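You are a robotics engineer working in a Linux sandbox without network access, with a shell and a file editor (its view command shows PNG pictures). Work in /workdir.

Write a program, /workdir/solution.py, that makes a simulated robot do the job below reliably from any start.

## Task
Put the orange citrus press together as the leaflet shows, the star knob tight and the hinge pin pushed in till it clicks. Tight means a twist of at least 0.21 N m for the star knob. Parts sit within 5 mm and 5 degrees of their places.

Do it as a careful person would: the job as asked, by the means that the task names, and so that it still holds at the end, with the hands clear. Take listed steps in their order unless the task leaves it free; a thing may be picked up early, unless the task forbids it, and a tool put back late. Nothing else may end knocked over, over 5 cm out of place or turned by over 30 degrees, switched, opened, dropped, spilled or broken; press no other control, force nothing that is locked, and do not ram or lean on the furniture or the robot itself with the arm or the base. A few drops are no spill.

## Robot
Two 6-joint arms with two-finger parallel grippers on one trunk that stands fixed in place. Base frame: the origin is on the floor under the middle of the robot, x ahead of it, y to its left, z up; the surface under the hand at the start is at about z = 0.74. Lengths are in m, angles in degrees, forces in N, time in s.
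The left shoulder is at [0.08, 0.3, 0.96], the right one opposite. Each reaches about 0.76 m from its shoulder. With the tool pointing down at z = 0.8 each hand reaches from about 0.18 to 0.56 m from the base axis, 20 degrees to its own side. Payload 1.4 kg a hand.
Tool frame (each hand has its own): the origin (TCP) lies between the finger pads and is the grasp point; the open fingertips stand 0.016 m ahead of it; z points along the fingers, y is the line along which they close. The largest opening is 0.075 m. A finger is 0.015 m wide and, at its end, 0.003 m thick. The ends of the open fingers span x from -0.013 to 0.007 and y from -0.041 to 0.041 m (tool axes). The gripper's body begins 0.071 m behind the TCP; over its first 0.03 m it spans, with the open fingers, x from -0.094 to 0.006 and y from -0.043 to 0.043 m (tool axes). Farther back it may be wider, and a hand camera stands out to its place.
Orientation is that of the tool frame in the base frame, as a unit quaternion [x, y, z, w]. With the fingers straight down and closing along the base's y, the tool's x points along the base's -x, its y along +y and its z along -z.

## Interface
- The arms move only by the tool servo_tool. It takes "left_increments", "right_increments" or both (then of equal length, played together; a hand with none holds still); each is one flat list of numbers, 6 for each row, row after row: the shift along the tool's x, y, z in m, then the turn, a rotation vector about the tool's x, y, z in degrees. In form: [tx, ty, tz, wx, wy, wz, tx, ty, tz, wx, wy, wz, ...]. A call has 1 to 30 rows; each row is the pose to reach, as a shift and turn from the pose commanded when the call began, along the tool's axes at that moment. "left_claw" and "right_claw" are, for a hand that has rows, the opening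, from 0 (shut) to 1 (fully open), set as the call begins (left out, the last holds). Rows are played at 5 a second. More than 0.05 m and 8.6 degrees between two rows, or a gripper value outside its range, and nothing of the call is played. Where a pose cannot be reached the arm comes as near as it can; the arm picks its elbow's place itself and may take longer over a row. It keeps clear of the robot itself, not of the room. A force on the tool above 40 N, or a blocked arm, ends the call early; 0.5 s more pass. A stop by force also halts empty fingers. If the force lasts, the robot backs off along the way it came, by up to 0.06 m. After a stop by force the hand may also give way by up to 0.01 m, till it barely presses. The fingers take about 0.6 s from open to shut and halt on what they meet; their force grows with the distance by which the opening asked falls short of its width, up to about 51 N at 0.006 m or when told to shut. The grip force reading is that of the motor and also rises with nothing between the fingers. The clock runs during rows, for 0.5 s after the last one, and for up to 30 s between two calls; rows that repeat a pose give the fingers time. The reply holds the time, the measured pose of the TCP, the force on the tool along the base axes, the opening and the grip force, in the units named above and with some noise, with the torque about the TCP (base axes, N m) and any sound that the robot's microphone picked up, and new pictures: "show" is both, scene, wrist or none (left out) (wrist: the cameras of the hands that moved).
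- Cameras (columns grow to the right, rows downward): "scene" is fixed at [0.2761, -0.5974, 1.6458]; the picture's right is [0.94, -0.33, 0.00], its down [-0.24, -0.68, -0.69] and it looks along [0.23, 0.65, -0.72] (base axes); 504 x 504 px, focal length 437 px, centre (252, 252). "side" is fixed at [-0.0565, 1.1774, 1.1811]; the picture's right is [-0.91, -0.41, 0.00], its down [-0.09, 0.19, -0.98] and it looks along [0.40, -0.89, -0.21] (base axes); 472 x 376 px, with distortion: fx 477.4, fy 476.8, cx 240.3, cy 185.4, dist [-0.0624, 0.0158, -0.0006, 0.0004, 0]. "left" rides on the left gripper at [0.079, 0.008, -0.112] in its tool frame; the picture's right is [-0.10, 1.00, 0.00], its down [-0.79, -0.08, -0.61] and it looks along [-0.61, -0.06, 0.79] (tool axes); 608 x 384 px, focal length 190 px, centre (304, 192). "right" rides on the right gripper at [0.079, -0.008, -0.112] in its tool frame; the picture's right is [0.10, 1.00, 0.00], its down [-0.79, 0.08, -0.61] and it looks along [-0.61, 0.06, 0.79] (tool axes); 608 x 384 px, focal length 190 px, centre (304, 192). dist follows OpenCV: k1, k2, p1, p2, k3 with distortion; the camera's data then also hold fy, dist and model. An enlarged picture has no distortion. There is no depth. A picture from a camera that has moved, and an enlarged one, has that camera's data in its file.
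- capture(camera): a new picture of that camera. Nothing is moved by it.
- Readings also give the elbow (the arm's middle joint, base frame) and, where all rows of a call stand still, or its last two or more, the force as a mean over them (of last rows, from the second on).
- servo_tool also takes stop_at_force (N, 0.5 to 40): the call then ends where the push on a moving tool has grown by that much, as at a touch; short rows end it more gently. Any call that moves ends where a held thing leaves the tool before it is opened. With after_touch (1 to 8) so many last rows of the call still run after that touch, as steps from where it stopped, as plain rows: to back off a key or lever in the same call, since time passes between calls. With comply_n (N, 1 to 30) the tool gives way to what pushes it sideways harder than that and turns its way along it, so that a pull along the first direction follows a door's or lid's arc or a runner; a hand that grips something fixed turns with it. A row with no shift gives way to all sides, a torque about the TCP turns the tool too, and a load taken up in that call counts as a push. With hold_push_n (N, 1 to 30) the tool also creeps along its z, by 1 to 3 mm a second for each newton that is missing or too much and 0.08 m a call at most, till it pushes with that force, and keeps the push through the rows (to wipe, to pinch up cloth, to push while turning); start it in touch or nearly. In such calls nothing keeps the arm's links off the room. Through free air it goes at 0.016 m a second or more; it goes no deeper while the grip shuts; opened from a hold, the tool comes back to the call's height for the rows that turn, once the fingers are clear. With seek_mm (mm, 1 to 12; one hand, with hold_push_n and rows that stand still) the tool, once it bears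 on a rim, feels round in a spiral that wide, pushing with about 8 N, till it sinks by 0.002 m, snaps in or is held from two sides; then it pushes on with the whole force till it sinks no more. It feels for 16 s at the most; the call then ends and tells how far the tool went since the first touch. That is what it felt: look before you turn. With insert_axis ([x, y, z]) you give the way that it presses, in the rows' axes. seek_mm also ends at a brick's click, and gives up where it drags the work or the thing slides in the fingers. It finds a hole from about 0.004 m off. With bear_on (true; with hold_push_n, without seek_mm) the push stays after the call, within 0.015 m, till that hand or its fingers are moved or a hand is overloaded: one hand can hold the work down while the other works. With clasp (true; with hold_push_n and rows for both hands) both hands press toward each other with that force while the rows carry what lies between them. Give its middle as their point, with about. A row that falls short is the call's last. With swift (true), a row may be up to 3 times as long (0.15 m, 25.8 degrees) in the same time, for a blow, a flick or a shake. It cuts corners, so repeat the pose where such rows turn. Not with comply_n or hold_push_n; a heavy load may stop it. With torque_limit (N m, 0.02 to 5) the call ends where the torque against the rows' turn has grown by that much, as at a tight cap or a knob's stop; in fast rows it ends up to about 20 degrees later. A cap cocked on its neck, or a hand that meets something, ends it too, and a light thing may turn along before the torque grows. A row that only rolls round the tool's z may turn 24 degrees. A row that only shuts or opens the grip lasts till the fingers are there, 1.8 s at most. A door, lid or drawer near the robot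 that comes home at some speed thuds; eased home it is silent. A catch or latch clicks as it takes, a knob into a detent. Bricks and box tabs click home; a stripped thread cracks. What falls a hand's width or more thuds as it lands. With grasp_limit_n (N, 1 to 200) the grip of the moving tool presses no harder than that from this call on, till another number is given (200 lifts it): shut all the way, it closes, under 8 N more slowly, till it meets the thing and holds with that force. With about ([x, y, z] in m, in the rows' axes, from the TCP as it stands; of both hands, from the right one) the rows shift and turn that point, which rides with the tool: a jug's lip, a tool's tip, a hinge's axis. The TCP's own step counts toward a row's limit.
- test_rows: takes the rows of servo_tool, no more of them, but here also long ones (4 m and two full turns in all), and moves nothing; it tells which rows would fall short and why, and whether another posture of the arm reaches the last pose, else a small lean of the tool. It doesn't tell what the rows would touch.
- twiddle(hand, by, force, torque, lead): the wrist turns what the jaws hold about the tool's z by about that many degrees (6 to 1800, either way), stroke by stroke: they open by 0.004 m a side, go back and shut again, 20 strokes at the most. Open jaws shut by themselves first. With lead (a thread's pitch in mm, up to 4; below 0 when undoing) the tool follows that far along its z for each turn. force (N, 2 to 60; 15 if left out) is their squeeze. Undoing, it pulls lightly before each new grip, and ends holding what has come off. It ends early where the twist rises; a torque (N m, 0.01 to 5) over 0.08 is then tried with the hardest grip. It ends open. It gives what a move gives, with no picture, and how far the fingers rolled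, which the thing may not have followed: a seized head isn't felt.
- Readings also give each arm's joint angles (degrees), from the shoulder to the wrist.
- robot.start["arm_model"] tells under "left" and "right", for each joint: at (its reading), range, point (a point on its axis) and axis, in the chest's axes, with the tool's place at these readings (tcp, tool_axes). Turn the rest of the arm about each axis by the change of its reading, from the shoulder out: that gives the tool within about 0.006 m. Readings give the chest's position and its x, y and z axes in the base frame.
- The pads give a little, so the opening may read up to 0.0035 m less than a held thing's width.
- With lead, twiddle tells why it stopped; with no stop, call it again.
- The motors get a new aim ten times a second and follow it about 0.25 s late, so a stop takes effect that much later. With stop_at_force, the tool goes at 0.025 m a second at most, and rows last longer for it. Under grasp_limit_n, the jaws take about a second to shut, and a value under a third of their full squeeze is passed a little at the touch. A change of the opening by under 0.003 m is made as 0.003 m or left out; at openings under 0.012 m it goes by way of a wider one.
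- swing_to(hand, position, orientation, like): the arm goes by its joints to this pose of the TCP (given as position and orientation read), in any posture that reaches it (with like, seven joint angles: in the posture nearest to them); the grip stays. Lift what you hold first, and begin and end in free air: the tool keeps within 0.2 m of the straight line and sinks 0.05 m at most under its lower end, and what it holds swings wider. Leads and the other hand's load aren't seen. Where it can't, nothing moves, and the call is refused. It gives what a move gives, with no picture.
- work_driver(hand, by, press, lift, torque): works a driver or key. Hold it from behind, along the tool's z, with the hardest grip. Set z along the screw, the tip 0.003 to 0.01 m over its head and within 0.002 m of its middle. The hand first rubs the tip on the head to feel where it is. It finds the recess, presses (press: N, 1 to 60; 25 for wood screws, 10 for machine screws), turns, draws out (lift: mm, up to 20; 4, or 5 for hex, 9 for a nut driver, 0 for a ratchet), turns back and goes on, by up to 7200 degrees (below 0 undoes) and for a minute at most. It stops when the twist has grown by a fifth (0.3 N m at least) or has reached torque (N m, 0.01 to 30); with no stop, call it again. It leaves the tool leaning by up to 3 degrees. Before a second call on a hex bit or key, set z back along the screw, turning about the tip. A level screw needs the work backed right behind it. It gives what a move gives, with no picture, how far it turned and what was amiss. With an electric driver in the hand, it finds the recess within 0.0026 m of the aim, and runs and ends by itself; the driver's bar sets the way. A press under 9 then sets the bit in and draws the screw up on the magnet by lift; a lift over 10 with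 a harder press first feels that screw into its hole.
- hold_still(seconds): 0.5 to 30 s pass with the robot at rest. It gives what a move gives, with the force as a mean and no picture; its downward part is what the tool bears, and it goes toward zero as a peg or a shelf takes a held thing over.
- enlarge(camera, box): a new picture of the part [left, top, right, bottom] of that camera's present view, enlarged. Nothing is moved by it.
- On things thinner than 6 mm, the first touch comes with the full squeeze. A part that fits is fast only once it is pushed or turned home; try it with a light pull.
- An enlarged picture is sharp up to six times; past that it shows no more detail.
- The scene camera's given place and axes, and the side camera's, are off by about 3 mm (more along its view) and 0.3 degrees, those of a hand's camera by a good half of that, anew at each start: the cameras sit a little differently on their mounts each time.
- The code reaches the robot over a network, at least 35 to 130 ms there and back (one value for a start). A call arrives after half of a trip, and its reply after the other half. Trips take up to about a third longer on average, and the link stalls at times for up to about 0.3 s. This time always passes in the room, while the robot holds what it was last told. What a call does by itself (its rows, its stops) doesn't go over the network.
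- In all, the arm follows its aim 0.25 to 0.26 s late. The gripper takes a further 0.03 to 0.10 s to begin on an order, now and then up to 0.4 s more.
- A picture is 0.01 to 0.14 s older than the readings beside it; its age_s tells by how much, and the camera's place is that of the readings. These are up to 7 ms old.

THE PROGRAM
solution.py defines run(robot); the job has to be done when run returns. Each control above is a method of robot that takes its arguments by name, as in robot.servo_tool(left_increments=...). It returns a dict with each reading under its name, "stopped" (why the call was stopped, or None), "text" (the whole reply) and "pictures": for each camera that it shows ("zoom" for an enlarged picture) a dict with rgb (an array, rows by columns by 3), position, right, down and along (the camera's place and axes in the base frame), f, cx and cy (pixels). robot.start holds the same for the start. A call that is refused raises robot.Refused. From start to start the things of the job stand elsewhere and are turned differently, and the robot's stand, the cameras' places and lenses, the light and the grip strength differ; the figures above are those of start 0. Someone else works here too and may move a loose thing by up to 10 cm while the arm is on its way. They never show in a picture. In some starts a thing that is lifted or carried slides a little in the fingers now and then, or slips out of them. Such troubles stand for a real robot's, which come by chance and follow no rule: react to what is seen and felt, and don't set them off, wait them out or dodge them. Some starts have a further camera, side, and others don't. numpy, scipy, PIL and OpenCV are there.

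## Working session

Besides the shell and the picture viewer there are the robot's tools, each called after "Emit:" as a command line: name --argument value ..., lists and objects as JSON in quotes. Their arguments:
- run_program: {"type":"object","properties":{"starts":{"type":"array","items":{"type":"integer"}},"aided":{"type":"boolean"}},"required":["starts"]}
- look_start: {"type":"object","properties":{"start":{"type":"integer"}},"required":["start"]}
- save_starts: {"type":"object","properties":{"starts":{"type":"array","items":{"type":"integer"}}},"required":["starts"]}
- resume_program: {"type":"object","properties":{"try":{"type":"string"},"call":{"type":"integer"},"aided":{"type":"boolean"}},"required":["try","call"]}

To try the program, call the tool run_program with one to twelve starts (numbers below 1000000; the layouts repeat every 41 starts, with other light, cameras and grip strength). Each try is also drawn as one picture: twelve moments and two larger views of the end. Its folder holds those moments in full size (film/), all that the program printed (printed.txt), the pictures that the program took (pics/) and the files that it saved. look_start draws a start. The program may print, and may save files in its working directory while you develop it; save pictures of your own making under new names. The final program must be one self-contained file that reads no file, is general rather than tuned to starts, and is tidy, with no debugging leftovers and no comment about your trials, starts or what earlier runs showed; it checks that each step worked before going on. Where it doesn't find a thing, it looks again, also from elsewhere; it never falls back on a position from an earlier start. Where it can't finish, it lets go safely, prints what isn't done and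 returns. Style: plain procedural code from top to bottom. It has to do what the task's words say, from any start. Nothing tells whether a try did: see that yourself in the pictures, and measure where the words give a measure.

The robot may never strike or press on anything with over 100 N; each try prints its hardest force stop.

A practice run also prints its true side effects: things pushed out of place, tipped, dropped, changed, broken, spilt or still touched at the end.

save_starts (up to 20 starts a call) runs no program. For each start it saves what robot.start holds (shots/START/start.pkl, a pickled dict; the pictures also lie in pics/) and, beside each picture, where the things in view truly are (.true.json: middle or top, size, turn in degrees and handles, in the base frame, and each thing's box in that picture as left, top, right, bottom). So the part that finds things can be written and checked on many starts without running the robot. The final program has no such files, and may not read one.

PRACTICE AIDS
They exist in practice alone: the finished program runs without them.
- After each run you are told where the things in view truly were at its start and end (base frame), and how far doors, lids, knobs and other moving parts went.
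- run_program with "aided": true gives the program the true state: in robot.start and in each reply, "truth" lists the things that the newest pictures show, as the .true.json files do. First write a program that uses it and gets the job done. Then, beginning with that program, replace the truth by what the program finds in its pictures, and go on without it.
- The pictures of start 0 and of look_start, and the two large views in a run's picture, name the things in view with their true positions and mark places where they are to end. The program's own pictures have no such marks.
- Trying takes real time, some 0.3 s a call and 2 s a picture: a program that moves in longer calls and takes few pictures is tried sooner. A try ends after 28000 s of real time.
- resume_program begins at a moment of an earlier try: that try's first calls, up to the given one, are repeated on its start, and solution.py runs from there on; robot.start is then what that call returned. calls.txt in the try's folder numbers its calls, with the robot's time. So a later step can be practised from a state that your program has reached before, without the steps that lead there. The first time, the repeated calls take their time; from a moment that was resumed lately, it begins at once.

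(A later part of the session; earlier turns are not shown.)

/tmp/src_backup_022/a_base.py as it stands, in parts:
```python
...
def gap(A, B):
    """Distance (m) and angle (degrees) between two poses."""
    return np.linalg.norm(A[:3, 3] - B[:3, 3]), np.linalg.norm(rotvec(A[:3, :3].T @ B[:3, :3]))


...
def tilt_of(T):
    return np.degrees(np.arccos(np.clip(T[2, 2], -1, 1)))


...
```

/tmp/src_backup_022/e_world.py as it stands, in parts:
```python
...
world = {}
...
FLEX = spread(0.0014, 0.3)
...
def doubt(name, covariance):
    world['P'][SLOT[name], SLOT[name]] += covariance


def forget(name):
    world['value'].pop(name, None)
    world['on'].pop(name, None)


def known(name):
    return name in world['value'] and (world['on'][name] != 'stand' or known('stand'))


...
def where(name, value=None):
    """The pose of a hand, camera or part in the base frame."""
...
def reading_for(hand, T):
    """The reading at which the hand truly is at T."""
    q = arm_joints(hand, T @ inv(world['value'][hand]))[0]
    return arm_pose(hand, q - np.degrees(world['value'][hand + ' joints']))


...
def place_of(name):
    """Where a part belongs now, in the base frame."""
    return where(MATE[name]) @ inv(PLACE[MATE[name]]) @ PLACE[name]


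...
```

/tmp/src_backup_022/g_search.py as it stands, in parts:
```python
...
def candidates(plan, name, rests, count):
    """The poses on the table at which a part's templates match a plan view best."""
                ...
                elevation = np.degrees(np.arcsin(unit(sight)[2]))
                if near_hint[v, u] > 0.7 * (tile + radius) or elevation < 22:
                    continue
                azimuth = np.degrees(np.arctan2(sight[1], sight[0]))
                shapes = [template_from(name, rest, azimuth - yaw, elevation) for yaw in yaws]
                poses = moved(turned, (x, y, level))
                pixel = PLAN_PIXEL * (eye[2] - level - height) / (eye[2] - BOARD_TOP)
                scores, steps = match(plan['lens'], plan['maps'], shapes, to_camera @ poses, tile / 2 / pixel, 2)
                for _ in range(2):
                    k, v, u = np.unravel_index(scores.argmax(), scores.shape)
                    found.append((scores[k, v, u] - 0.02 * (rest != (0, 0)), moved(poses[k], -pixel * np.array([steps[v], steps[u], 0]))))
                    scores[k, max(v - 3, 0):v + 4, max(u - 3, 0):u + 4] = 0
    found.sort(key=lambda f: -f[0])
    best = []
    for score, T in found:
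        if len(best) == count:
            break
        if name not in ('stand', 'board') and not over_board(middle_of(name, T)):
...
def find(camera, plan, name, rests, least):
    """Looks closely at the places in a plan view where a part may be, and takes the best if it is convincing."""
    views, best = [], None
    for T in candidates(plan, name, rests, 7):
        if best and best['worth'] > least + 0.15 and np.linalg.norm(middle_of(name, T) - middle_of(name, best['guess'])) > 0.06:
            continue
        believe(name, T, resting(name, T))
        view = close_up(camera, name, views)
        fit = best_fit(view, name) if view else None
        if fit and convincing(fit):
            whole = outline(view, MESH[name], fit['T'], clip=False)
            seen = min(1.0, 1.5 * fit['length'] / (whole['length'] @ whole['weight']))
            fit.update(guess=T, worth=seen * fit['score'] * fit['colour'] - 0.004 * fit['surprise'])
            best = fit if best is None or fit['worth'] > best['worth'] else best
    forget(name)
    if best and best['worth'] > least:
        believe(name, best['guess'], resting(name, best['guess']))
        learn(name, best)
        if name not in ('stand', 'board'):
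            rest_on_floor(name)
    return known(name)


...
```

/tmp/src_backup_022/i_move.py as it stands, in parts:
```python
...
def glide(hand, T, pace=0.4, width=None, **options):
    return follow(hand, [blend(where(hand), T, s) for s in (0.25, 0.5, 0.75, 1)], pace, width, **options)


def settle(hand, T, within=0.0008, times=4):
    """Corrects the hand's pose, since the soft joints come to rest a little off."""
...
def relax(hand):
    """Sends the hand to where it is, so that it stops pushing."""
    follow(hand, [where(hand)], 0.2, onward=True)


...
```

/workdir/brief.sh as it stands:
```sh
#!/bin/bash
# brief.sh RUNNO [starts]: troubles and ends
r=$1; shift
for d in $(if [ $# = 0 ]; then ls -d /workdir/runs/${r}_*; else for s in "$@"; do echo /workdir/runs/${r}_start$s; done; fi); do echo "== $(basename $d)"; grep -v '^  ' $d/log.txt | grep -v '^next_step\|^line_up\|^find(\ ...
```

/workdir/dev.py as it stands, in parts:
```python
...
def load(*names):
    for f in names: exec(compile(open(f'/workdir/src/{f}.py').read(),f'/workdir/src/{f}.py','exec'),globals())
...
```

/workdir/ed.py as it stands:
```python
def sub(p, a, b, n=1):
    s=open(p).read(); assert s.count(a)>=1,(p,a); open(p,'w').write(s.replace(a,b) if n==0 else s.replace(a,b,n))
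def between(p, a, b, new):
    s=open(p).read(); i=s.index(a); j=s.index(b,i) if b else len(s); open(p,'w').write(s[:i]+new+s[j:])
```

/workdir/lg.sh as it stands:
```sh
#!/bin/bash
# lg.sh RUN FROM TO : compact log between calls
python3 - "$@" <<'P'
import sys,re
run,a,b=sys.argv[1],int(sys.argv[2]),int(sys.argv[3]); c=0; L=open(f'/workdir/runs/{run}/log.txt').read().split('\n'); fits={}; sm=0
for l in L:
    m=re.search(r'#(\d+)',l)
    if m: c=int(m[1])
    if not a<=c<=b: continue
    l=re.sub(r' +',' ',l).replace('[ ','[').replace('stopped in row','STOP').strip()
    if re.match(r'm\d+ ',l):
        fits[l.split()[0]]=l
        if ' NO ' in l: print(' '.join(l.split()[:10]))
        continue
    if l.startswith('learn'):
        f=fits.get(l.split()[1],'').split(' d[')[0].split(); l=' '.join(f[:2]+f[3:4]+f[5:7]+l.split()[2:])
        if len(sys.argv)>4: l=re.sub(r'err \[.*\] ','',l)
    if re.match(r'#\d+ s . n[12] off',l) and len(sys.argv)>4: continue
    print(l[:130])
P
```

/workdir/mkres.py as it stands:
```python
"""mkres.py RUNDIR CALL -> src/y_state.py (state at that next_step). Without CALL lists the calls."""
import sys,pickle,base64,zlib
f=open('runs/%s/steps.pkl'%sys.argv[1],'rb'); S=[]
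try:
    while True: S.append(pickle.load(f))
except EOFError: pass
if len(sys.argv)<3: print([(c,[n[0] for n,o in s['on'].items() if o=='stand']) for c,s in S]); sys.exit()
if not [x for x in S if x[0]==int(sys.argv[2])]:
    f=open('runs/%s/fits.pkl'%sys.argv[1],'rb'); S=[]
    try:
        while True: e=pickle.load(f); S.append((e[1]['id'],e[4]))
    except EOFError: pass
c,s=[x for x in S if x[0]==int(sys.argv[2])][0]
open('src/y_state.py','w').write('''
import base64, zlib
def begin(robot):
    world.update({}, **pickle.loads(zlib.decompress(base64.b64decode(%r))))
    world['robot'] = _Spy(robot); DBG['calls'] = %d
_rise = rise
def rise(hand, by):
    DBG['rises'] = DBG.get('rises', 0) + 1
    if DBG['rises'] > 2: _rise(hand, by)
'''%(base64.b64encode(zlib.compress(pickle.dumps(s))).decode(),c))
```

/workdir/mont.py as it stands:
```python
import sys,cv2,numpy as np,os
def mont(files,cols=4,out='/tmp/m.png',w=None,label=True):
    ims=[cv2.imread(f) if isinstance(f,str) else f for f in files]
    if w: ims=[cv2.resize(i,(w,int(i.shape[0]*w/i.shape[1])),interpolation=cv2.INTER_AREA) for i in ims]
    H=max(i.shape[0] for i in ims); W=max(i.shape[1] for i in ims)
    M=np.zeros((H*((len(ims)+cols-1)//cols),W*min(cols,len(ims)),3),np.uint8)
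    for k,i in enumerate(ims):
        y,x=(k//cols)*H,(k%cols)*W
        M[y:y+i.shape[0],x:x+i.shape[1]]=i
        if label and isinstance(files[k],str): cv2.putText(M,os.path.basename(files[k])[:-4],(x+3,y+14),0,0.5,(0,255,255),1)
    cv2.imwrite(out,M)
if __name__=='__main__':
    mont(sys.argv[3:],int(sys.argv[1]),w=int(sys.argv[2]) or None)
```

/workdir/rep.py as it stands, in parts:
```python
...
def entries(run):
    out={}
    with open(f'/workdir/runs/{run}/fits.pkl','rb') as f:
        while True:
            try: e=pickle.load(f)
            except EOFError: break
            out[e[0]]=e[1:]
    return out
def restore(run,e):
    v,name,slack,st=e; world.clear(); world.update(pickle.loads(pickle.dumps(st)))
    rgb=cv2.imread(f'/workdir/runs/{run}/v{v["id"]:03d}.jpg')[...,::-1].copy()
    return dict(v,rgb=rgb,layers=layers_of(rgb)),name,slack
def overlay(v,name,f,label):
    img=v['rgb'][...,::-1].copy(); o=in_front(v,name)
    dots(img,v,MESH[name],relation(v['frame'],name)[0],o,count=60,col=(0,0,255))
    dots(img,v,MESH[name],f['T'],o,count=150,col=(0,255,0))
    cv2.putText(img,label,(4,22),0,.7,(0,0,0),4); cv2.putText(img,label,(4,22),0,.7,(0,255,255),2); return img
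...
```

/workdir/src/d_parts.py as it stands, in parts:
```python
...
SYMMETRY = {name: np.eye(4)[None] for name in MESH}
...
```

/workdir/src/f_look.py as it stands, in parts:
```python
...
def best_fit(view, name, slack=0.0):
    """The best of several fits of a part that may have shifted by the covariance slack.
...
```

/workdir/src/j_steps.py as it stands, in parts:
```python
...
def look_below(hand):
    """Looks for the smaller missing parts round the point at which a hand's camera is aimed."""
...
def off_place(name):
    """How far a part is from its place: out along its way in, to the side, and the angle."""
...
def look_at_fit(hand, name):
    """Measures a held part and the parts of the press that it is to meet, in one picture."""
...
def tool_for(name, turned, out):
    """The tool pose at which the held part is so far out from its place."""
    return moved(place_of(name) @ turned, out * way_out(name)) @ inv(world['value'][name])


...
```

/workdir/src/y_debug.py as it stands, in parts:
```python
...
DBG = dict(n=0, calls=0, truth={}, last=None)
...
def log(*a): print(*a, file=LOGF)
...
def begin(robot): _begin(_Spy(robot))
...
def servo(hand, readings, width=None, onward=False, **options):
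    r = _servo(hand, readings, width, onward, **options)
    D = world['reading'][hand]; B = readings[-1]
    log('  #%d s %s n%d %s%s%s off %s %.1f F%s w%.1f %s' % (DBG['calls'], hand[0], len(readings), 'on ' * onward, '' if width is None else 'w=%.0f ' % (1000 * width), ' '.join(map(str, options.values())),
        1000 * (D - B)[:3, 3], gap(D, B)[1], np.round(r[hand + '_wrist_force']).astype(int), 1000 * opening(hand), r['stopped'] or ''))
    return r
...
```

```bash
cd /workdir && cat fake.py | head -80; for s in 5 ; do python3 fake.py $s | tail -1; grep -v "^  " /tmp/fk/log.txt | grep "take\|TROUBLE\|look_below" | tr '\n' ' '; done
```

```text
"""Kinematic stub: catches Python errors in the flow. usage: fake.py START"""
import sys,os,pickle,numpy as np,json
from scipy.spatial.transform import Rotation
os.makedirs('/tmp/fk',exist_ok=True); os.chdir('/tmp/fk'); os.system('rm -f /tmp/fk/*')
G={'__name__':'sol'}; exec(compile(open('/workdir/solution.py').read(),'solution.py','exec'),G)
pose,inv,from_rotvec,gap=G['pose'],G['inv'],G['from_rotvec'],G['gap']
s=int(sys.argv[1])
class Robot:
    class Refused(Exception): pass
    def __init__(r):
        r.start=pickle.load(open(f'/workdir/shots/{s}/start.pkl','rb'))
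        r.start['truth']=list(pickle.load(open('/workdir/truth.pkl','rb'))[s].values())
        r.T={h:pose(Rotation.from_quat(r.start[h+'_orientation']).as_matrix(),r.start[h+'_position']) for h in('left','right')}
        r.w=dict(left=.075,right=.075); r.t=0
        r.cam={c:pose(np.array([p['right'],p['down'],p['along']]).T,p['position']) for c,p in r.start['pictures'].items()}
        r.mount={h:inv(r.T[h])@r.cam[h] for h in r.T}
    def reply(r):
        d=dict(stopped=None,text='click',heard='snap',time_s=r.t)
        for h in r.T: d.update({h+'_position':r.T[h][:3,3].tolist(),h+'_orientation':Rotation.from_matrix(r.T[h][:3,:3]).as_quat().tolist(),h+'_gripper_width':r.w[h],h+'_wrist_force':[0,0,0],h+'_ft_torque':[0,0,.95],h+'_gripper_force':0})
        return d
    def servo_tool(r,**k):
        for h in r.T:
            if h+'_increments' in k:
                rows=np.array(k[h+'_increments']).reshape(-1,6); assert 1<=len(rows)<=30; prev=np.eye(4)
                for x in rows:
                    D=pose(from_rotvec(x[3:]),x[:3]); d,a=gap(prev,D); assert d<=.05*(1+2*k.get('swift',0)) and a<=8.6*(1+2*k.get('swift',0)),(d,a); prev=D
                r.T[h]=r.T[h]@prev; r.t+=.2*len(rows)+.5
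                if h+'_claw' in k: r.w[h]=k[h+'_claw']*.075 or Robot.W
        return dict(r.reply(),stopped='twist' if 'torque_limit' in k and not k['swift'] else None)
    def hold_still(r,**k): return r.reply()
    def twiddle(r,**k): return dict(r.reply(),stopped='twist',**{'fingers rolled':5})
    def enlarge(r,camera,box):
        p=dict(r.start['pictures'][camera]); C=r.cam[camera] if camera=='scene' else r.T[camera]@r.mount[camera]
        z=p['rgb'].shape[1]/(box[2]-box[0])
        p.update(position=C[:3,3],right=C[:3,0],down=C[:3,1],along=C[:3,2],f=p['f']*z,cx=(p['cx']-box[0])*z,cy=(p['cy']-box[1])*z)
        return dict(pictures=dict(zoom=p))
TRUE=pickle.load(open('/workdir/truth.pkl','rb'))[s]
def bf(view,name,slack=0.):
    T,H=G['relation'](view['frame'],name)
    return dict(T=T,H=H,S=H@G['world']['P']@H.T+np.eye(6)*1e-8+slack,offset=np.zeros(6),information=np.eye(6)*1e5,score=.8,length=.3,surprise=0,slack=slack,evidence=30,colour=1)
G['_best_fit']=bf
_take=G['take']
def take(h,n,g): Robot.W=g['width']; return _take(h,n,g)
G['take']=take
_find=G['find']
def find(camera,plan,n,rests,least):
    if n=='knob': _find(camera,plan,n,rests,least)
    t=TRUE.get(G['TN'][n],dict(centre=[.45,-.09,0],yaw=0)); c=t['centre']
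    T=G['shift'](c[0],c[1],.74 if n in('stand','board') else .749)@G['turn']('z',G['wrap'](t['yaw'],90) if n=='board' else t['yaw']+90*(n=='pin'))@G['rest_pose'](n,(0,0))
    G['believe'](n,T,G['lying'](n,T)); return True
G['find']=find
G['holds_fast']=lambda h: True
G['run'](Robot())
os.system('tail -%s log.txt'%(sys.argv[2] if len(sys.argv)>2 else 3))
END calls 287 sim 387s fast ['knob', 'pin'] real 28s cpu 28s fitted ['ring', 'funnel', 'cone', 'head', 'knob', 'lever', 'pin']
take(left stand lean10 w20) #7 take(left ring lean4 w14) #41 take(right funnel lean50 w5) #64 take(left cone lean25 w49) #89 take(left head lean10 w33) #112 take(left knob lean0 w30) #135 take(left lever lean0 w11) #207 take(right pin lean0 w22) #231 take(left pin lean0 w22) #250 
```

```bash
cd /workdir && grep -n "knob" runs/021_start12/log.txt | grep -v "^[0-9]*:  m.*ok" | cut -c1-150 | head -30; cat dev.py | head -40
```

```text
50:find(scene . knob . 0.3) #17
56:  m32 #18 s knob NO sc0.31 ev3 su1 co0.93 len99 d[2.  0.9 1.5][-0.4 -2.9 12.3] 0.2s
499:take(right knob lean40 w32) #215
502:  m196 #218 r knob NO sc0.13 ev-5 su4 co0.82 len101 d[-1.4 -8.  -0.7][-0.4 -0.2  1.8] 0.1s
503:  m197 #218 r knob~ NO sc0.22 ev-1 su3 co0.90 len102 d[-2.  -4.7 -4.3][5.1 2.3 6.8] 0.2s
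504:TROUBLE the star knob is not where it was
509:survey(knob) #220
511:find(scene . knob . 0.3) #223
518:  m204 #224 s knob NO sc0.32 ev2 su2 co1.00 len101 d[ 2.6 -0.4 -3.7][  3.7  -6.7 -15.3] 0.1s
521:take(right knob lean40 w32) #224
523:  m205 #226 r knob NO sc0.13 ev-4 su4 co0.72 len101 d[-0.4 -7.3  0.6][-0.5 -0.3  1.4] 0.1s
524:  m206 #226 r knob~ NO sc0.17 ev-2 su2 co0.79 len100 d[-1.2 -5.9  5.4][ 0.5 -3.2  0.3] 0.2s
525:TROUBLE the star knob is not where it was
530:survey(knob) #228
532:find(scene . knob . 0.3) #231
539:  m213 #232 s knob NO sc0.34 ev2 su3 co0.96 len100 d[-0.7  3.  -3.9][ 2.7  8.6 16.8] 0.1s
542:take(right knob lean40 w32) #232
544:  m214 #234 r knob NO sc0.13 ev-4 su4 co0.78 len100 d[-1.4 -7.  -0.2][-0.2 -0.3  1.9] 0.1s
545:  m215 #234 r knob~ NO sc0.23 ev-0 su2 co0.89 len101 d[-1.8 -3.4 -3.5][5.1 1.6 6.3] 0.1s
546:TROUBLE the star knob is not where it was
551:survey(knob) #236
553:find(scene . knob . 0.3) #239
556:  m218 #240 s knob NO sc0.44 ev4 su3 co0.91 len102 d[ 0.4 -0.8 -9.1][11.1 -1.5 -5.8] 0.2s
560:  m222 #240 s knob NO sc0.32 ev3 su1 co0.95 len100 d[-1.1 -3.6 -1.4][-7.6  2.8 -5.7] 0.2s
563:take(right knob lean40 w32) #240
565:  m223 #242 r knob NO sc0.12 ev-4 su4 co0.79 len100 d[-0.8 -7.6 -0.3][-0.7 -0.1  1.5] 0.1s
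566:  m224 #242 r knob~ NO sc0.23 ev-1 su3 co0.85 len102 d[-1.3 -4.4 -4.7][4.8 1.6 6.3] 0.1s
567:TROUBLE the star knob is not where it was
import sys,os,json,pickle,glob,time
sys.path.insert(0,'/workdir')
from mont import mont
def load(*names):
    for f in names: exec(compile(open(f'/workdir/src/{f}.py').read(),f'/workdir/src/{f}.py','exec'),globals())
load('a_base','b_mesh','c_fit','c_match','d_parts')
np.set_printoptions(precision=3,suppress=True,linewidth=200)
TN=dict(ring='ring arm',head='fork head',lever='press lever',pin='hinge pin',knob='star knob',cone='reamer cone',funnel='juice funnel',stand='citrus press stand')
def true_pose(n,t):
    m=MESH[n]; lo=m['V'].min(0); lo[2]=0 if n in('stand','cone') else lo[2]; c=(m['V'].max(0)+lo)/2
    return pose(rot('z',t['yaw']+(90 if n=='pin' else 0)),t['centre'])@shift(*-c)
def dots(img,view,m,T,others=(),M=None,count=300,col=None):
    s=outline(view,m,T,others,count)
    if s is None: return img
    uv=project(view,apply(T,s['points']))
    if M is not None: uv=uv@M[:,:2].T+M[:,2]
    for (u,v),r,b in zip(uv,s['red'],s['bright']):
        cv2.circle(img,(int(round(u*16)),int(round(v*16))),10,col or ((0,255,0) if r else (255,255,0) if b else (255,0,255)),-1,cv2.LINE_AA,4)
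    return img
def show(view,m,T,others=(),out=330):
    uv=project(view,apply(T,m['V'])); c=(uv.max(0)+uv.min(0))/2; h=(uv.max(0)-uv.min(0)).max()/2*1.1
    M=np.array([[out/2/h,0,out/2-c[0]*out/2/h],[0,out/2/h,out/2-c[1]*out/2/h]])
    return dots(cv2.warpAffine(view['rgb'][...,::-1],M,(out,out),flags=cv2.INTER_CUBIC),view,m,T,others,M)
def load_pic(path):
    j=json.load(open(path[:-4]+'.json')); j['rgb']=cv2.imread(path)[...,::-1].copy(); return j
def cov(p,a): return np.diag(np.concatenate([np.broadcast_to(p,3),np.radians(np.broadcast_to(a,3))])**2)
def rpose(r,h): return pose(Rotation.from_quat(r[h+'_orientation']).as_matrix(),r[h+'_position'])
```

```bash
cd /workdir && cat > tlb.py <<'EOF'
"""tlb.py RUN m... : hand-camera search on a recorded picture"""
import rep; from rep import *
import dev
dev.load('i_move','j_steps')
ims=[]
for a in sys.argv[1:]:
    if 'start' in a: run=a; E=entries(run); continue
    v,name,slack=restore(run,E[int(a)]); hand=v['frame'].split()[0]
    dev.whole_view=lambda h: v; dev.photograph=lambda *a: v
    dev.forget(name); t=time.time(); dev.look_below(hand); print(name,dev.known(name),'%.1fs'%(time.time()-t))
    if dev.known(name):
        f=best_fit(v,name); ims.append(overlay(v,name,f,'%s %.2f'%(a,f['score']))); print(dev.where(name)[:3,3],dev.tilt_of(dev.where(name)))
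    else: ims.append(v['rgb'][...,::-1].copy())
mont(ims,3,w=480)
EOF
grep -n "knob" runs/021_start31/log.txt | grep "NO" | cut -c1-100 | head; python3 tlb.py 021_start12 197 206 021_start31 $(grep -B3 "TROUBLE the star" runs/021_start31/log.txt | grep -o "^  m[0-9]* .*knob~" | grep -o "m[0-9]*" | tr -d m | tail -1) 021_start22 478 021_start10 345
```

```text
51:  m27 #21 s knob NO sc0.34 ev1 su4 co0.94 len101 d[-2.   3.7  1.3][ 6.6 12.   5.6] 0.2s
485:  m193 #204 s knob NO sc0.29 ev-0 su2 co0.00 len52 d[-0.8 -0.9 -4.4][  1.1   7.2 -16. ] 0.2s
486:  m194 #204 s knob NO sc0.31 ev-1 su3 co0.36 len53 d[1.7 0.7 4.4][-6.7 -1.1 24.7] 0.2s
487:  m195 #204 s knob NO sc0.62 ev-0 su4 co0.00 len30 d[ 4.4 -1.9 -0.4][  6.1 -11.5   6. ] 0.0s
488:  m196 #204 s knob NO sc0.26 ev-2 su3 co0.00 len51 d[-1.7 -6.2 -4.4][10.3 -3.7 -6.7] 0.2s
489:  m197 #204 s knob NO sc0.37 ev-0 su3 co0.33 len48 d[ 1.9 -3.  -6.4][ 5.7 -4.1 20.6] 0.1s
490:  m198 #204 s knob NO sc0.27 ev-1 su2 co0.00 len48 d[-2.  -0.7 -4.9][4.8 7.6 9.4] 0.2s
491:  m199 #205 s knob NO sc0.12 ev-2 su1 co0.85 len101 d[ 2.4 -1.5 -2.8][-3.8 -4.9 -9.7] 0.1s
495:  m201 #208 l knob NO sc0.20 ev1 su0 co0.98 len116 d[ 0.8 -3.2 -0.6][-1.3 -0.7  3.6] 0.2s
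529:  m211 #227 s knob NO sc0.27 ev-0 su2 co0.00 len57 d[ 0.6  0.1 -2.8][ 4.1 -5.8 17.1] 0.2s
knob True 1.2s
[ 0.323 -0.134  0.753] 88.59149513458273
knob False 0.9s
knob True 1.2s
[ 0.369 -0.132  0.764] 88.91071026872305
lever False 0.0s
pin True 1.3s
[0.332 0.057 0.761] 0.682378539344599
```

View /tmp/m.png

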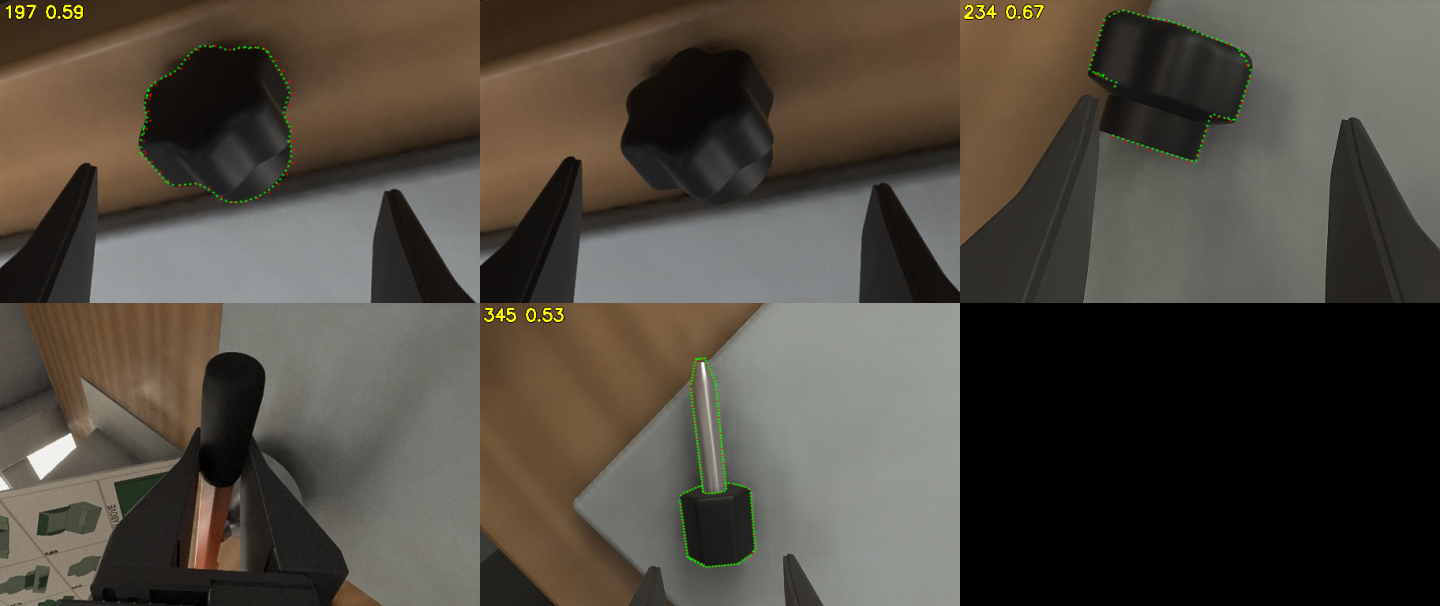

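```bash
cd /workdir && cat > /tmp/t2.py <<'EOF'
import sys; sys.path.insert(0,'/workdir')
import rep; from rep import *
import dev
dev.load('i_move','j_steps')
bf=dev.best_fit
def spy(v,n,s=0.):
    f=bf(v,n,s); print('  sc%.2f ev%.0f su%.0f co%.2f len%.0f tilt %.0f yaw %.0f'%(f['score'],f['evidence'],f['surprise'],f['colour'],1000*f['length'],dev.tilt_of(dev.where(n)), np.degrees(np.arctan2(*dev.where(n)[1::-1,2])))); return f
dev.best_fit=spy
run='021_start12'; E=entries(run)
for a in (197,206,215,224):
    v,name,slack=restore(run,E[int(a)]); hand=v['frame'].split()[0]
    dev.whole_view=lambda h: v; dev.photograph=lambda *a: v
    dev.forget(name); dev.look_below(hand); print(name,dev.known(name))
EOF
python3 /tmp/t2.py
```

```text
  sc0.33 ev3 su2 co0.89 len101 tilt 0 yaw 0
  sc0.32 ev2 su2 co0.86 len100 tilt 180 yaw -90
  sc0.20 ev-1 su2 co0.82 len99 tilt 65 yaw -67
  sc0.25 ev1 su1 co0.86 len94 tilt 65 yaw -90
  sc0.32 ev2 su2 co0.89 len105 tilt 90 yaw 92
  sc0.60 ev8 su3 co0.92 len101 tilt 90 yaw -177
  sc0.30 ev1 su2 co0.92 len98 tilt 0 yaw 0
knob True
  sc0.31 ev3 su1 co0.84 len102 tilt 0 yaw 0
  sc0.17 ev-1 su1 co0.83 len101 tilt 65 yaw -109
  sc0.15 ev-1 su1 co0.89 len102 tilt 65 yaw -67
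  sc0.34 ev2 su3 co0.90 len101 tilt 180 yaw -90
  sc0.30 ev2 su1 co0.92 len105 tilt 90 yaw 92
  sc0.26 ev1 su2 co0.90 len98 tilt 0 yaw 0
  sc0.17 ev0 su0 co0.91 len102 tilt 90 yaw 69
knob False
  sc0.33 ev3 su2 co0.89 len102 tilt 0 yaw 0
  sc0.16 ev-1 su1 co0.88 len102 tilt 65 yaw -109
  sc0.32 ev2 su3 co0.91 len100 tilt 180 yaw -90
  sc0.18 ev-1 su1 co0.93 len97 tilt 65 yaw -67
  sc0.29 ev2 su2 co0.90 len103 tilt 90 yaw 92
  sc0.27 ev-1 su4 co0.85 len100 tilt 90 yaw 69
  sc0.29 ev1 su3 co0.90 len99 tilt 0 yaw 0
knob False
  sc0.34 ev3 su2 co0.90 len99 tilt 0 yaw 0
  sc0.26 ev2 su0 co0.89 len102 tilt 0 yaw 0
  sc0.18 ev-0 su1 co0.81 len103 tilt 65 yaw -109
  sc0.31 ev2 su2 co0.92 len103 tilt 90 yaw 92
  sc0.23 ev1 su1 co0.87 len99 tilt 65 yaw -90
  sc0.23 ev2 su0 co0.96 len101 tilt 180 yaw -90
  sc0.23 ev0 su2 co0.92 len104 tilt 90 yaw -90
knob False
```

```bash
cd /workdir && python3 - <<'EOF'
from ed import *
G='src/g_search.py'
sub(G,"                for _ in range(2):\n                    k, v, u","                for _ in range(count // 3):\n                    k, v, u")
sub(G,"candidates(plan, name, rests, 7)","candidates(plan, name, rests, 24 if name == 'knob' else 7)")
EOF
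python3 /tmp/t2.py | grep -v "sc0.[0123]"; ls *.py
```

```text
  sc0.60 ev8 su3 co0.92 len101 tilt 90 yaw -177
  sc0.57 ev2 su8 co0.86 len101 tilt 65 yaw -177
knob True
  sc0.58 ev8 su3 co0.89 len101 tilt 90 yaw -177
  sc0.58 ev-4 su15 co0.88 len99 tilt 90 yaw 160
knob True
  sc0.59 ev8 su3 co0.92 len100 tilt 90 yaw -177
  sc0.58 ev1 su9 co0.91 len101 tilt 65 yaw -177
knob True
  sc0.60 ev8 su3 co0.92 len100 tilt 90 yaw -177
knob True
an1.py
an2.py
an3.py
bias.py
dev.py
dev_models.py
ed.py
fake.py
fitpar.py
lay.py
lay2.py
mkres.py
mont.py
rect.py
rep.py
sheet.py
solution.py
tlb.py
tmap.py
tp.py
tplan.py
tsearch.py
tsearch2.py
tsearch3.py
var.py
```

```bash
cd /workdir && python3 mkres.py 021_start10 && python3 mkres.py 021_start10 429 && ./mk.sh y_debug.py y_state.py
```

```text
[(2, []), (26, []), (31, []), (36, []), (79, []), (116, []), (142, ['r']), (176, ['r', 'f']), (205, ['r', 'f', 'c']), (235, ['r', 'h', 'f', 'c']), (255, ['r', 'h', 'f', 'c']), (377, ['r', 'h', 'f', 'c', 'k']), (395, ['r', 'h', 'f', 'c', 'k']), (429, ['r', 'l', 'h', 'f', 'c', 'k']), (454, ['r', 'l', 'h', 'f', 'c', 'k']), (462, ['r', 'l', 'h', 'f', 'c', 'k']), (498, ['r', 'l', 'h', 'f', 'c', 'p', 'k']), (515, ['r', 'l', 'h', 'f', 'c', 'p', 'k'])]
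2426 ../solution.py
```

Emit:
resume_program --try "021_start10" --call 429 --aided true

```text
start 10: the program ran to its end; ended at 878 s after 234 calls; force stops 0; side effects: none; picture: runs/022_start10/film.png
truly, at the start (base frame, m): citrus press stand middle [0.472, 0.248, 0.85], turned -175.0 degrees; ring arm middle [0.43, -0.015, 0.767], turned -85.0 degrees; juice funnel middle [0.598, -0.204, 0.774], turned -66.0 degrees; reamer cone middle [0.409, -0.183, 0.769], turned -71.0 degrees; fork head middle [0.329, 0.038, 0.767], turned -85.0 degrees; press lever middle [0.545, -0.02, 0.786], turned -85.0 degrees; star knob middle [0.31, -0.174, 0.76], turned -104.0 degrees; hinge pin middle [0.332, -0.05, 0.759], turned -85.0 degrees; dried pineapple packet middle [0.35, 0.355, 0.753], turned -82.0 degrees; parts board middle [0.451, -0.084, 0.744], turned -85.0 degrees; candied ginger tin middle [0.46, 0.358, 0.753], turned -105.0 degrees; filler cap middle [0.33, 0.44, 0.749], turned -90.0 degrees; vent cap middle [0.47, -0.325, 0.75], turned -90.0 degrees; chard marker middle [0.415, 0.475, 0.775], turned -90.0 degrees; berry bar middle [0.565, 0.35, 0.75], turned -96.0 degrees; kale marker middle [0.465, 0.475, 0.775], turned -90.0 degrees
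truly, at the end (base frame, m): citrus press stand middle [0.35, 0.202, 0.85], turned 0.0 degrees; ring arm middle [0.35, 0.203, 0.87], turned 0.0 degrees; juice funnel middle [0.377, 0.203, 0.857], turned -6.0 degrees; reamer cone middle [0.377, 0.203, 0.887], turned -106.0 degrees; fork head middle [0.304, 0.203, 0.93], turned 0.0 degrees; press lever middle [0.411, 0.202, 0.906], turned -1.0 degrees; star knob middle [0.292, 0.203, 0.959], turned -75.0 degrees; hinge pin middle [0.326, 0.212, 0.767], turned -3.0 degrees
Not done: hinge pin. Last trouble: no hand can take the hinge pin and bring it on
```

```bash
cd /workdir; ./brief.sh 022; ./lg.sh 022_start10 440 560 q | cut -c1-110 | head -120
```

```text
== 022_start10
(l pin 10)429 (l pin 0)461 (l pin 10)487 click_pin()512 reach_round_pin(l 10 w55 0.0055)513 reach_round_pin(l 10 w55 0.0055)530 reach_round_pin(l 10 w55 0.0055)544 reach_round_pin(l 10 w55 0.0055)560 reach_round_pin(l 10 w55 0.0055)576 !!hinge pin does not click look_below(left)596 (l pin 10)596 click_pin()625 reach_round_pin(l 10 w55 0.0055)626 reach_round_pin(l 10 w55 0.0055)641 !!hinge pin lost look_below(left)644 TROUBLE no hand can take the hinge pin and bring it on TROUBLE no hand can take the hinge pin and bring it on TROUBLE no hand can take the hinge pin and bring it on TROUBLE no hand can take the hinge pin and bring it on END calls 663 sim 878s fast ['knob'] real 569s cpu 24s fitted ['ring', 'funnel', 'cone', 'head', 'knob', 'lever'] 

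#440 s l n20 off [-0.9 -1.4 0.2] 0.8 F[1 -3 -1] w21.4
#441 s l n3 12 off [-1.1 -0.2 0.7] 0.5 F[0 -2 0] w21.4
line_up(left pin . 0.04) #441
m5 #442 pin sc0.60 ev13 off 40.9 0.7 0.9
m7 #442 head sc0.73 ev15 off 0.2 0.1 0.6
m8 #447 pin sc0.58 ev13 off 40.1 1.3 0.4
m10 #447 head sc0.80 ev18 off 0.2 0.2 0.6
slide_in(left pin .) #451
#452 s l n7 14 off [-0.2 -0.7 -0.2] 0.5 F[2 -4 -1] w21.4
m11 #453 pin sc0.59 ev9 off 28.5 0.3 0.7
m13 #453 head sc0.72 ev16 off 0.2 0.2 0.6
#454 s l n5 14 off [1.5 -4.9 -0.2] 1.9 F[-3 -6 -1] w21.4
m14 #455 pin sc0.65 ev7 off 21.6 1.8 1.5
m16 #455 head sc0.81 ev18 off 0.2 0.2 0.5
leave(left pin) #455
#456 s l n3 on off [0.6 -0.7 -0.6] 0.5 F[-3 -3 2] w21.4
#457 s l n3 on w=33 200 off [0.6 0.4 -0.9] 0.3 F[0 -1 1] w33.3
#458 s l n6 off [-1.3 -0.1 0.5] 0.6 F[0 3 -1] w33.3
m17 #459 head sc0.80 ev19 off 0.2 0.2 0.5
m18 #459 l pin NO sc0.31 ev0 su4 co0.73 len118
m19 #459 pin~ sc0.73 ev7 off 24.7 6.3 11.7
m20 #460 head sc0.84 ev17 off 0.2 0.2 0.5
m21 #460 pin sc0.71 ev17 off 24.7 6.4 11.9
m23 #461 head sc0.84 ev17 off 0.3 0.2 0.5
m24 #461 pin sc0.72 ev17 off 24.7 6.5 12.0
next_step() #461
take(left pin lean0 w22) #461
#462 s l n8 w=42 off [1.1 0.2 2.2] 0.8 F[-3 2 -1] w42.2
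m26 #463 pin sc0.74 ev17 off 24.7 6.7 11.8
#464 s l n6 16 off [-1.5 0.2 0.5] 0.2 F[0 0 0] w42.2
#466 s l n3 on w=0 200 off [0.2 -1.3 0. ] 0.2 F[-2 2 1] w21.4
#467 s l n1 on off [-0.4 -0.8 -0.2] 0.3 F[-3 2 1] w21.4
#468 s l n6 off [1.6 0.8 0.1] 0.6 F[-2 4 0] w21.4
m28 #469 pin sc0.62 ev14 off 46.5 7.5 13.3
bring(left pin .) #469
#470 s l n8 off [-0. -1.6 -0.8] 0.2 F[-4 1 -2] w21.4
#471 s l n3 12 off [-0.5 -1.3 -0.3] 0.2 F[3 -2 0] w21.4
line_up(left pin . 0.04) #471
m30 #472 pin sc0.54 ev10 off 41.7 0.3 0.5
m32 #472 head sc0.71 ev19 off 0.3 0.2 0.5
m33 #476 pin sc0.51 ev10 off 39.6 0.3 0.2
m35 #476 head sc0.68 ev15 off 0.3 0.2 0.5
slide_in(left pin .) #477
#478 s l n7 14 off [-0.8 -1. 0.5] 0.3 F[2 -3 0] w21.4
m36 #479 pin sc0.59 ev10 off 28.4 0.9 0.2
m38 #479 head sc0.58 ev16 off 0.3 0.2 0.5
#480 s l n5 14 off [-0.3 -4.8 1.1] 1.3 F[1 -4 3] w21.4
m39 #481 pin sc0.67 ev10 off 21.5 0.9 1.4
m41 #481 head sc0.54 ev13 off 0.3 0.2 0.5
leave(left pin) #481
#482 s l n2 on off [-0.3 -1.3 0.7] 0.4 F[-2 0 -3] w21.4
#483 s l n3 on w=33 200 off [-0.1 -1.3 0.9] 0.4 F[2 -1 1] w33.3
#484 s l n6 off [-0.2 0.5 -2.2] 0.3 F[0 0 -2] w33.3
m42 #485 head sc0.59 ev19 off 0.3 0.2 0.5
m43 #485 l pin NO sc0.21 ev-4 su6 co0.61 len124
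m44 #485 pin~ sc0.79 ev12 off 24.4 9.1 19.9
m45 #486 head sc0.63 ev19 off 0.3 0.2 0.5
m46 #486 pin sc0.77 ev19 off 24.5 9.3 19.9
m48 #487 head sc0.61 ev19 off 0.4 0.2 0.5
m49 #487 pin sc0.76 ev19 off 24.5 9.3 19.9
next_step() #487
take(left pin lean10 w22) #487
#488 s l n13 w=42 off [0.4 1.4 2.1] 0.6 F[1 1 2] w42.2
m51 #489 pin sc0.61 ev14 off 24.8 10.0 19.0
m53 #491 pin sc0.61 ev16 off 24.8 10.1 18.9
#492 s l n6 16 off [0. -1. 1.8] 0.8 F[0 -1 1] w42.2
#494 s l n3 on w=0 200 off [-0.1 0.4 0.2] 0.2 F[1 -1 3] w21.4
#495 s l n1 on off [0.3 0.3 -0.1] 0.4 F[-2 -5 0] w21.4
#496 s l n6 off [-0. -1. -0.4] 0.6 F[0 3 1] w21.4
m55 #497 pin sc0.52 ev10 off 48.3 12.1 18.7
bring(left pin .) #497
#498 s l n6 off [-1.7 1.8 -0. ] 0.6 F[0 -3 -1] w21.4
#499 s l n2 12 off [0.4 0.6 -0.5] 0.6 F[0 -3 0] w21.4
line_up(left pin . 0.04) #499
m57 #500 pin sc0.60 ev12 off 39.7 0.5 0.4
m59 #500 head sc0.76 ev17 off 0.3 0.2 0.5
slide_in(left pin .) #504
#505 s l n7 14 off [-0.2 -3.1 -0.2] 1.0 F[2 -3 -3] w21.4
m60 #506 pin sc0.61 ev10 off 30.7 0.4 1.2
m62 #506 head sc0.74 ev17 off 0.3 0.2 0.5
#507 s l n6 14 off [0.6 -4.2 -0.5] 1.0 F[-1 -6 2] w21.4
m63 #508 pin sc0.72 ev8 off 21.3 1.0 1.4
m65 #508 head sc0.80 ev19 off 0.3 0.2 0.5
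leave(left pin) #508
#509 s l n2 on off [-0.4 -0.3 0.2] 0.4 F[0 0 0] w21.4
#510 s l n3 on w=33 200 off [-0.4 1.6 0.1] 0.5 F[-2 2 0] w33.3
#511 s l n6 off [-0.4 1.3 -1.2] 0.9 F[1 1 -1] w33.3
m66 #512 head sc0.79 ev18 off 0.3 0.2 0.5
m67 #512 l pin NO sc0.44 ev-3 su12 co0.75 len116
m68 #512 pin~ sc0.72 ev11 off 24.9 5.4 10.5
next_step() #512
click_pin() #512
#513 s l n17 w=75 off [-0.1 1.1 2.9] 1.1 F[-3 2 -2] w75.1
reach_round_pin(left lean10 w55 0.0055) #513
m69 #514 l head NO sc0.75 ev6 su1 co0.50 len44
m70 #514 pin sc0.65 ev15 off 24.8 5.3 10.2
#515 s l n6 off [-0.7 -1.5 -0.7] 0.6 F[-2 1 0] w75.1
m72 #518 head sc0.64 ev8 off 0.3 0.2 0.5
m73 #518 pin sc0.61 ev15 off 24.8 5.5 10.4
m75 #522 head sc0.62 ev6 off 0.3 0.2 0.5
m76 #522 pin sc0.62 ev14 off 24.8 5.5 10.6
#523 s l n3 off [1.7 -1.2 0. ] 0.2 F[-2 0 2] w75.1
#526 s l n12 off [0.9 0.6 2.3] 0.3 F[3 -1 1] w75.1
#527 s l n3 on w=68 off [0.1 1.2 2. ] 0.5 F[-2 1 0] w68.0
#528 s l n3 on w=61 off [1.1 1. 2.1] 0.3 F[1 -1 1] w60.9
#529 s l n3 on w=75 200 off [1.1 1. 2.4] 0.2 F[0 -1 0] w75.1
squeeze 0.0055 0.0609 0
#530 s l n4 off [0.6 -0.7 -2.5] 0.3 F[1 1 -2] w75.1
reach_round_pin(left lean10 w55 0.0055) #530
m78 #531 head sc0.72 ev6 off 0.3 0.2 0.5
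m79 #531 l pin NO sc0.21 ev-0 su2 co0.75 len107
m80 #531 pin~ sc0.70 ev12 off 24.9 4.8 11.3
m81 #535 head sc0.85 ev5 off 0.3 0.2 0.5
m82 #535 pin sc0.68 ev17 off 24.9 5.0 11.4
m84 #537 head sc0.86 ev5 off 0.3 0.2 0.4
m85 #537 pin sc0.69 ev17 off 24.9 5.1 11.3
#541 s l n3 on w=68 off [-2.6 1.2 1.3] 0.7 F[0 -5 28] w67.3
#542 s l n3 on w=61 off [-2.1 0.9 1.4] 0.8 F[-2 -3 26] w61.2
#543 s l n3 on w=75 200 off [-2. -4.6 2.4] 1.9 F[-2 -5 26] w74.5
squeeze 0.0055 0.0612 0
```

```bash
cd /workdir && ls runs/022_start10 | grep -v "^v[0-9]" ; ls runs/022_start10/pics | head -5; ls runs/022_start10/pics | wc -l; for s in 1 8 10 22 31; do echo "== $s"; grep -A8 "^leave(left lever" runs/021_start$s/log.txt | grep -A1 " lever" | grep "learn" | cut -c1-90 | tail -1; done; grep "PIN" runs/01[6-9]_start8/log.txt runs/020_start8/log.txt | cut -c1-170 | head -40
```

```text
calls.txt
film
film.png
fits.pkl
log.txt
pics
printed.txt
solution.py
steps.pkl
476_zoom.json
476_zoom.png
479_zoom.json
479_zoom.png
487_zoom.json
140
== 1
    learn m358 err [-1.5 -1.3 -1.3] off 0.3 0.2 2.0
== 8
    learn m284 err [ 0.1  5.5 -2.9] off -0.6 3.3 1.8
== 10
    learn m313 err [ 4.   0.8 -1.7] off -0.7 0.1 1.4
== 22
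    learn m518 err [ 4.9 -0.2 -2. ] off 0.3 1.1 1.3
== 31
    learn m395 err [ 3.5  1.1 -3. ] off -0.4 1.4 1.9
runs/016_start8/log.txt:PIN mouth 28.2 [ 1.8 -1.3 -0.4]
runs/016_start8/log.txt:PIN straight 22.3 [ 2.2 -6.6  3.9]
runs/016_start8/log.txt:PIN twist 21.6 [-4.4 -3.2 -0.6]
runs/016_start8/log.txt:PIN updown 22.4 [-4.  -1.4 -4.2]
runs/016_start8/log.txt:PIN side 21.7 [-3.7 -2.5 -2.4]
runs/016_start8/log.txt:PIN peck 21.8 [ 1.3 -5.1 -0.6]
runs/019_start8/log.txt:PIN (3, 0, 0, 0) out 24.2 shoulder [-0.6 -1.3] dir [-0.1 -0.5] [ 1.8 -4.4  2.7]
runs/019_start8/log.txt:PIN (5, 0, 0, 0) out 24.0 shoulder [-0.3 -1.1] dir [-0.1 -0.5] [ 0.3 -5.4  2.8]
runs/019_start8/log.txt:PIN (3, 2, 0, 0) out 23.0 shoulder [-0.4  0.4] dir [ 0.  -1.2] [ 1.  -2.4 -0.5]
runs/019_start8/log.txt:PIN (3, -2, 0, 0) out 24.0 shoulder [-0.4 -1.8] dir [0.2 0.5] [ 0.9 -4.7  4.2]
runs/019_start8/log.txt:PIN (0, 2, 0, 0) out 22.6 shoulder [-0.3  0.1] dir [ 0.4 -0.9] [ 0.7 -3.  -0.1]
runs/019_start8/log.txt:PIN (0, -2, 0, 0) out 23.4 shoulder [-0.3 -1.4] dir [ 0.1 -0.2] [ 2.2 -5.2  4.2]
runs/019_start8/log.txt:PIN (-3, 0, 0, 0) out 22.8 shoulder [-0.2 -0.2] dir [ 0.7 -0.5] [ 3.2 -3.9  2.5]
runs/019_start8/log.txt:PIN (0, 0, 4, 0) out 21.6 shoulder [-0.1 -0.2] dir [-0.1  2.8] [ 1.6 -5.6  3. ]
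runs/019_start8/log.txt:PIN (0, 0, -3, 0) out 23.2 shoulder [-0.   0.3] dir [-0.1 -3.7] [ 0.4 -4.5  1.5]
runs/019_start8/log.txt:PIN (0, 0, 0, 4) out 23.7 shoulder [-0.  -0.2] dir [-3.8 -0.7] [ 1.1 -3.8  3.4]
runs/019_start8/log.txt:PIN (0, 0, 0, -4) out 23.3 shoulder [-0.3  0.4] dir [ 3.9 -0.3] [-2.4 -2.9  0.7]
runs/019_start8/log.txt:PIN (3, 0, 3, 0) out 23.4 shoulder [0.2 0.5] dir [-0.3  2.2] [ 1.1 -4.1  2.1]
runs/020_start8/log.txt:PIN 1 head [331. 303. 930.] pin [348. 273. 933.] [ 2.2 -6.4  5.2] None lag 9.6 2.3
runs/020_start8/log.txt:PIN 2 head [331. 303. 930.] pin [348. 274. 933.] [ 0.9 -7.7  4. ] None lag 11.3 3.0
runs/020_start8/log.txt:PIN 3 head [331. 303. 930.] pin [348. 274. 933.] [-0.4 -8.3  2. ] None lag 13.4 3.7
runs/020_start8/log.txt:PIN 4 head [331. 303. 930.] pin [348. 280. 933.] [ 1.3 -6.9  1.1] None lag 11.2 3.2
runs/020_start8/log.txt:PIN 5 head [331. 303. 930.] pin [348. 280. 933.] [ 0.5 -7.8  2.3] None lag 13.0 3.6
runs/020_start8/log.txt:PIN 6 head [331. 304. 930.] pin [348. 282. 933.] [ 1.1 -8.5  4.1] None lag 14.7 4.2
runs/020_start8/log.txt:PIN 7 head [331. 305. 930.] pin [348. 283. 933.] [ 0.3 -9.3  5. ] None lag 16.1 4.5
runs/020_start8/log.txt:PIN 8 head [332. 307. 931.] pin [349. 285. 933.] [-1.  -8.1  4.9] None lag 17.0 4.9
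runs/020_start8/log.txt:PIN 9 head [332. 308. 931.] pin [349. 286. 934.] [ 0.2 -9.3  6.5] None lag 18.7 5.2
runs/020_start8/log.txt:PIN 10 head [332. 310. 931.] pin [349. 287. 934.] [ -0.5 -11.    8.3] None lag 19.3 5.6
runs/020_start8/log.txt:PIN 11 head [332. 311. 932.] pin [349. 289. 935.] [  0.9 -11.4  10.3] None lag 21.1 6.0
```

```bash
cd /workdir && cat > src/z_tap.py <<'EOF'

def _run(robot):
    begin(robot)
    hand, name = 'left', 'pin'
    look_at_fit('left', 'pin')
    turned = min(SYMMETRY['pin'], key=lambda S: gap(place_of('pin') @ S, where('pin'))[1])
    def rel():
        t = DBG['truth']; h, p = np.array(t['fork head']['centre']), np.array(t['hinge pin']['centre'])
        return 'true out %.1f head %s' % (1000 * (h - p)[1] - 7, 1000 * h)
    for start, outs in [(29, (12, 12, 16, 16)), (29, (6, 12, 16, 16)), (30, (0, 16, 16, 16)), (29, (9, 9, 16, 16))] * 3:
        relax(hand)
        glide(hand, tool_for(name, turned, start / 1000), 0.15)
        look_at_fit(hand, name)
        settle(hand, tool_for(name, turned, start / 1000), 0.001, 2)
        look_at_fit(hand, name)
        before = rel(); seat = world['value']['pin']
        r = servo(hand, [reading_for(hand, tool_for(name, turned, o / 1000)) for o in outs])
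        F = np.array(r[hand + '_wrist_force'])
        relax(hand)
        doubt(hand, FLEX)
        look_at_fit(hand, name)
        log('PIN', start, outs, before[:14], '->', rel(), 'seen %.1f %.1f %.1f' % tuple(np.array(off_place(name)) * (1000, 1000, 1)), 'pivot %.1f' % gap(seat, world['value']['pin'])[1], F, r.get('heard'), r['stopped'])
EOF
python3 mkres.py 022_start10 453 && ./mk.sh y_debug.py y_state.py z_tap.py; grep -c . runs/022_start10/calls.txt; sed -n 450,456p runs/022_start10/calls.txt | cut -c1-100; sed -i "s/DBG\['calls'\] = [0-9]*/DBG['calls'] = 453/" src/y_state.py
```

```text
2448 ../solution.py
663
450 659.1 s servo_tool
451 659.9 s servo_tool
452 661.9 s servo_tool
453 661.9 s enlarge
454 663.7 s servo_tool
455 663.8 s enlarge
456 665.2 s servo_tool
```

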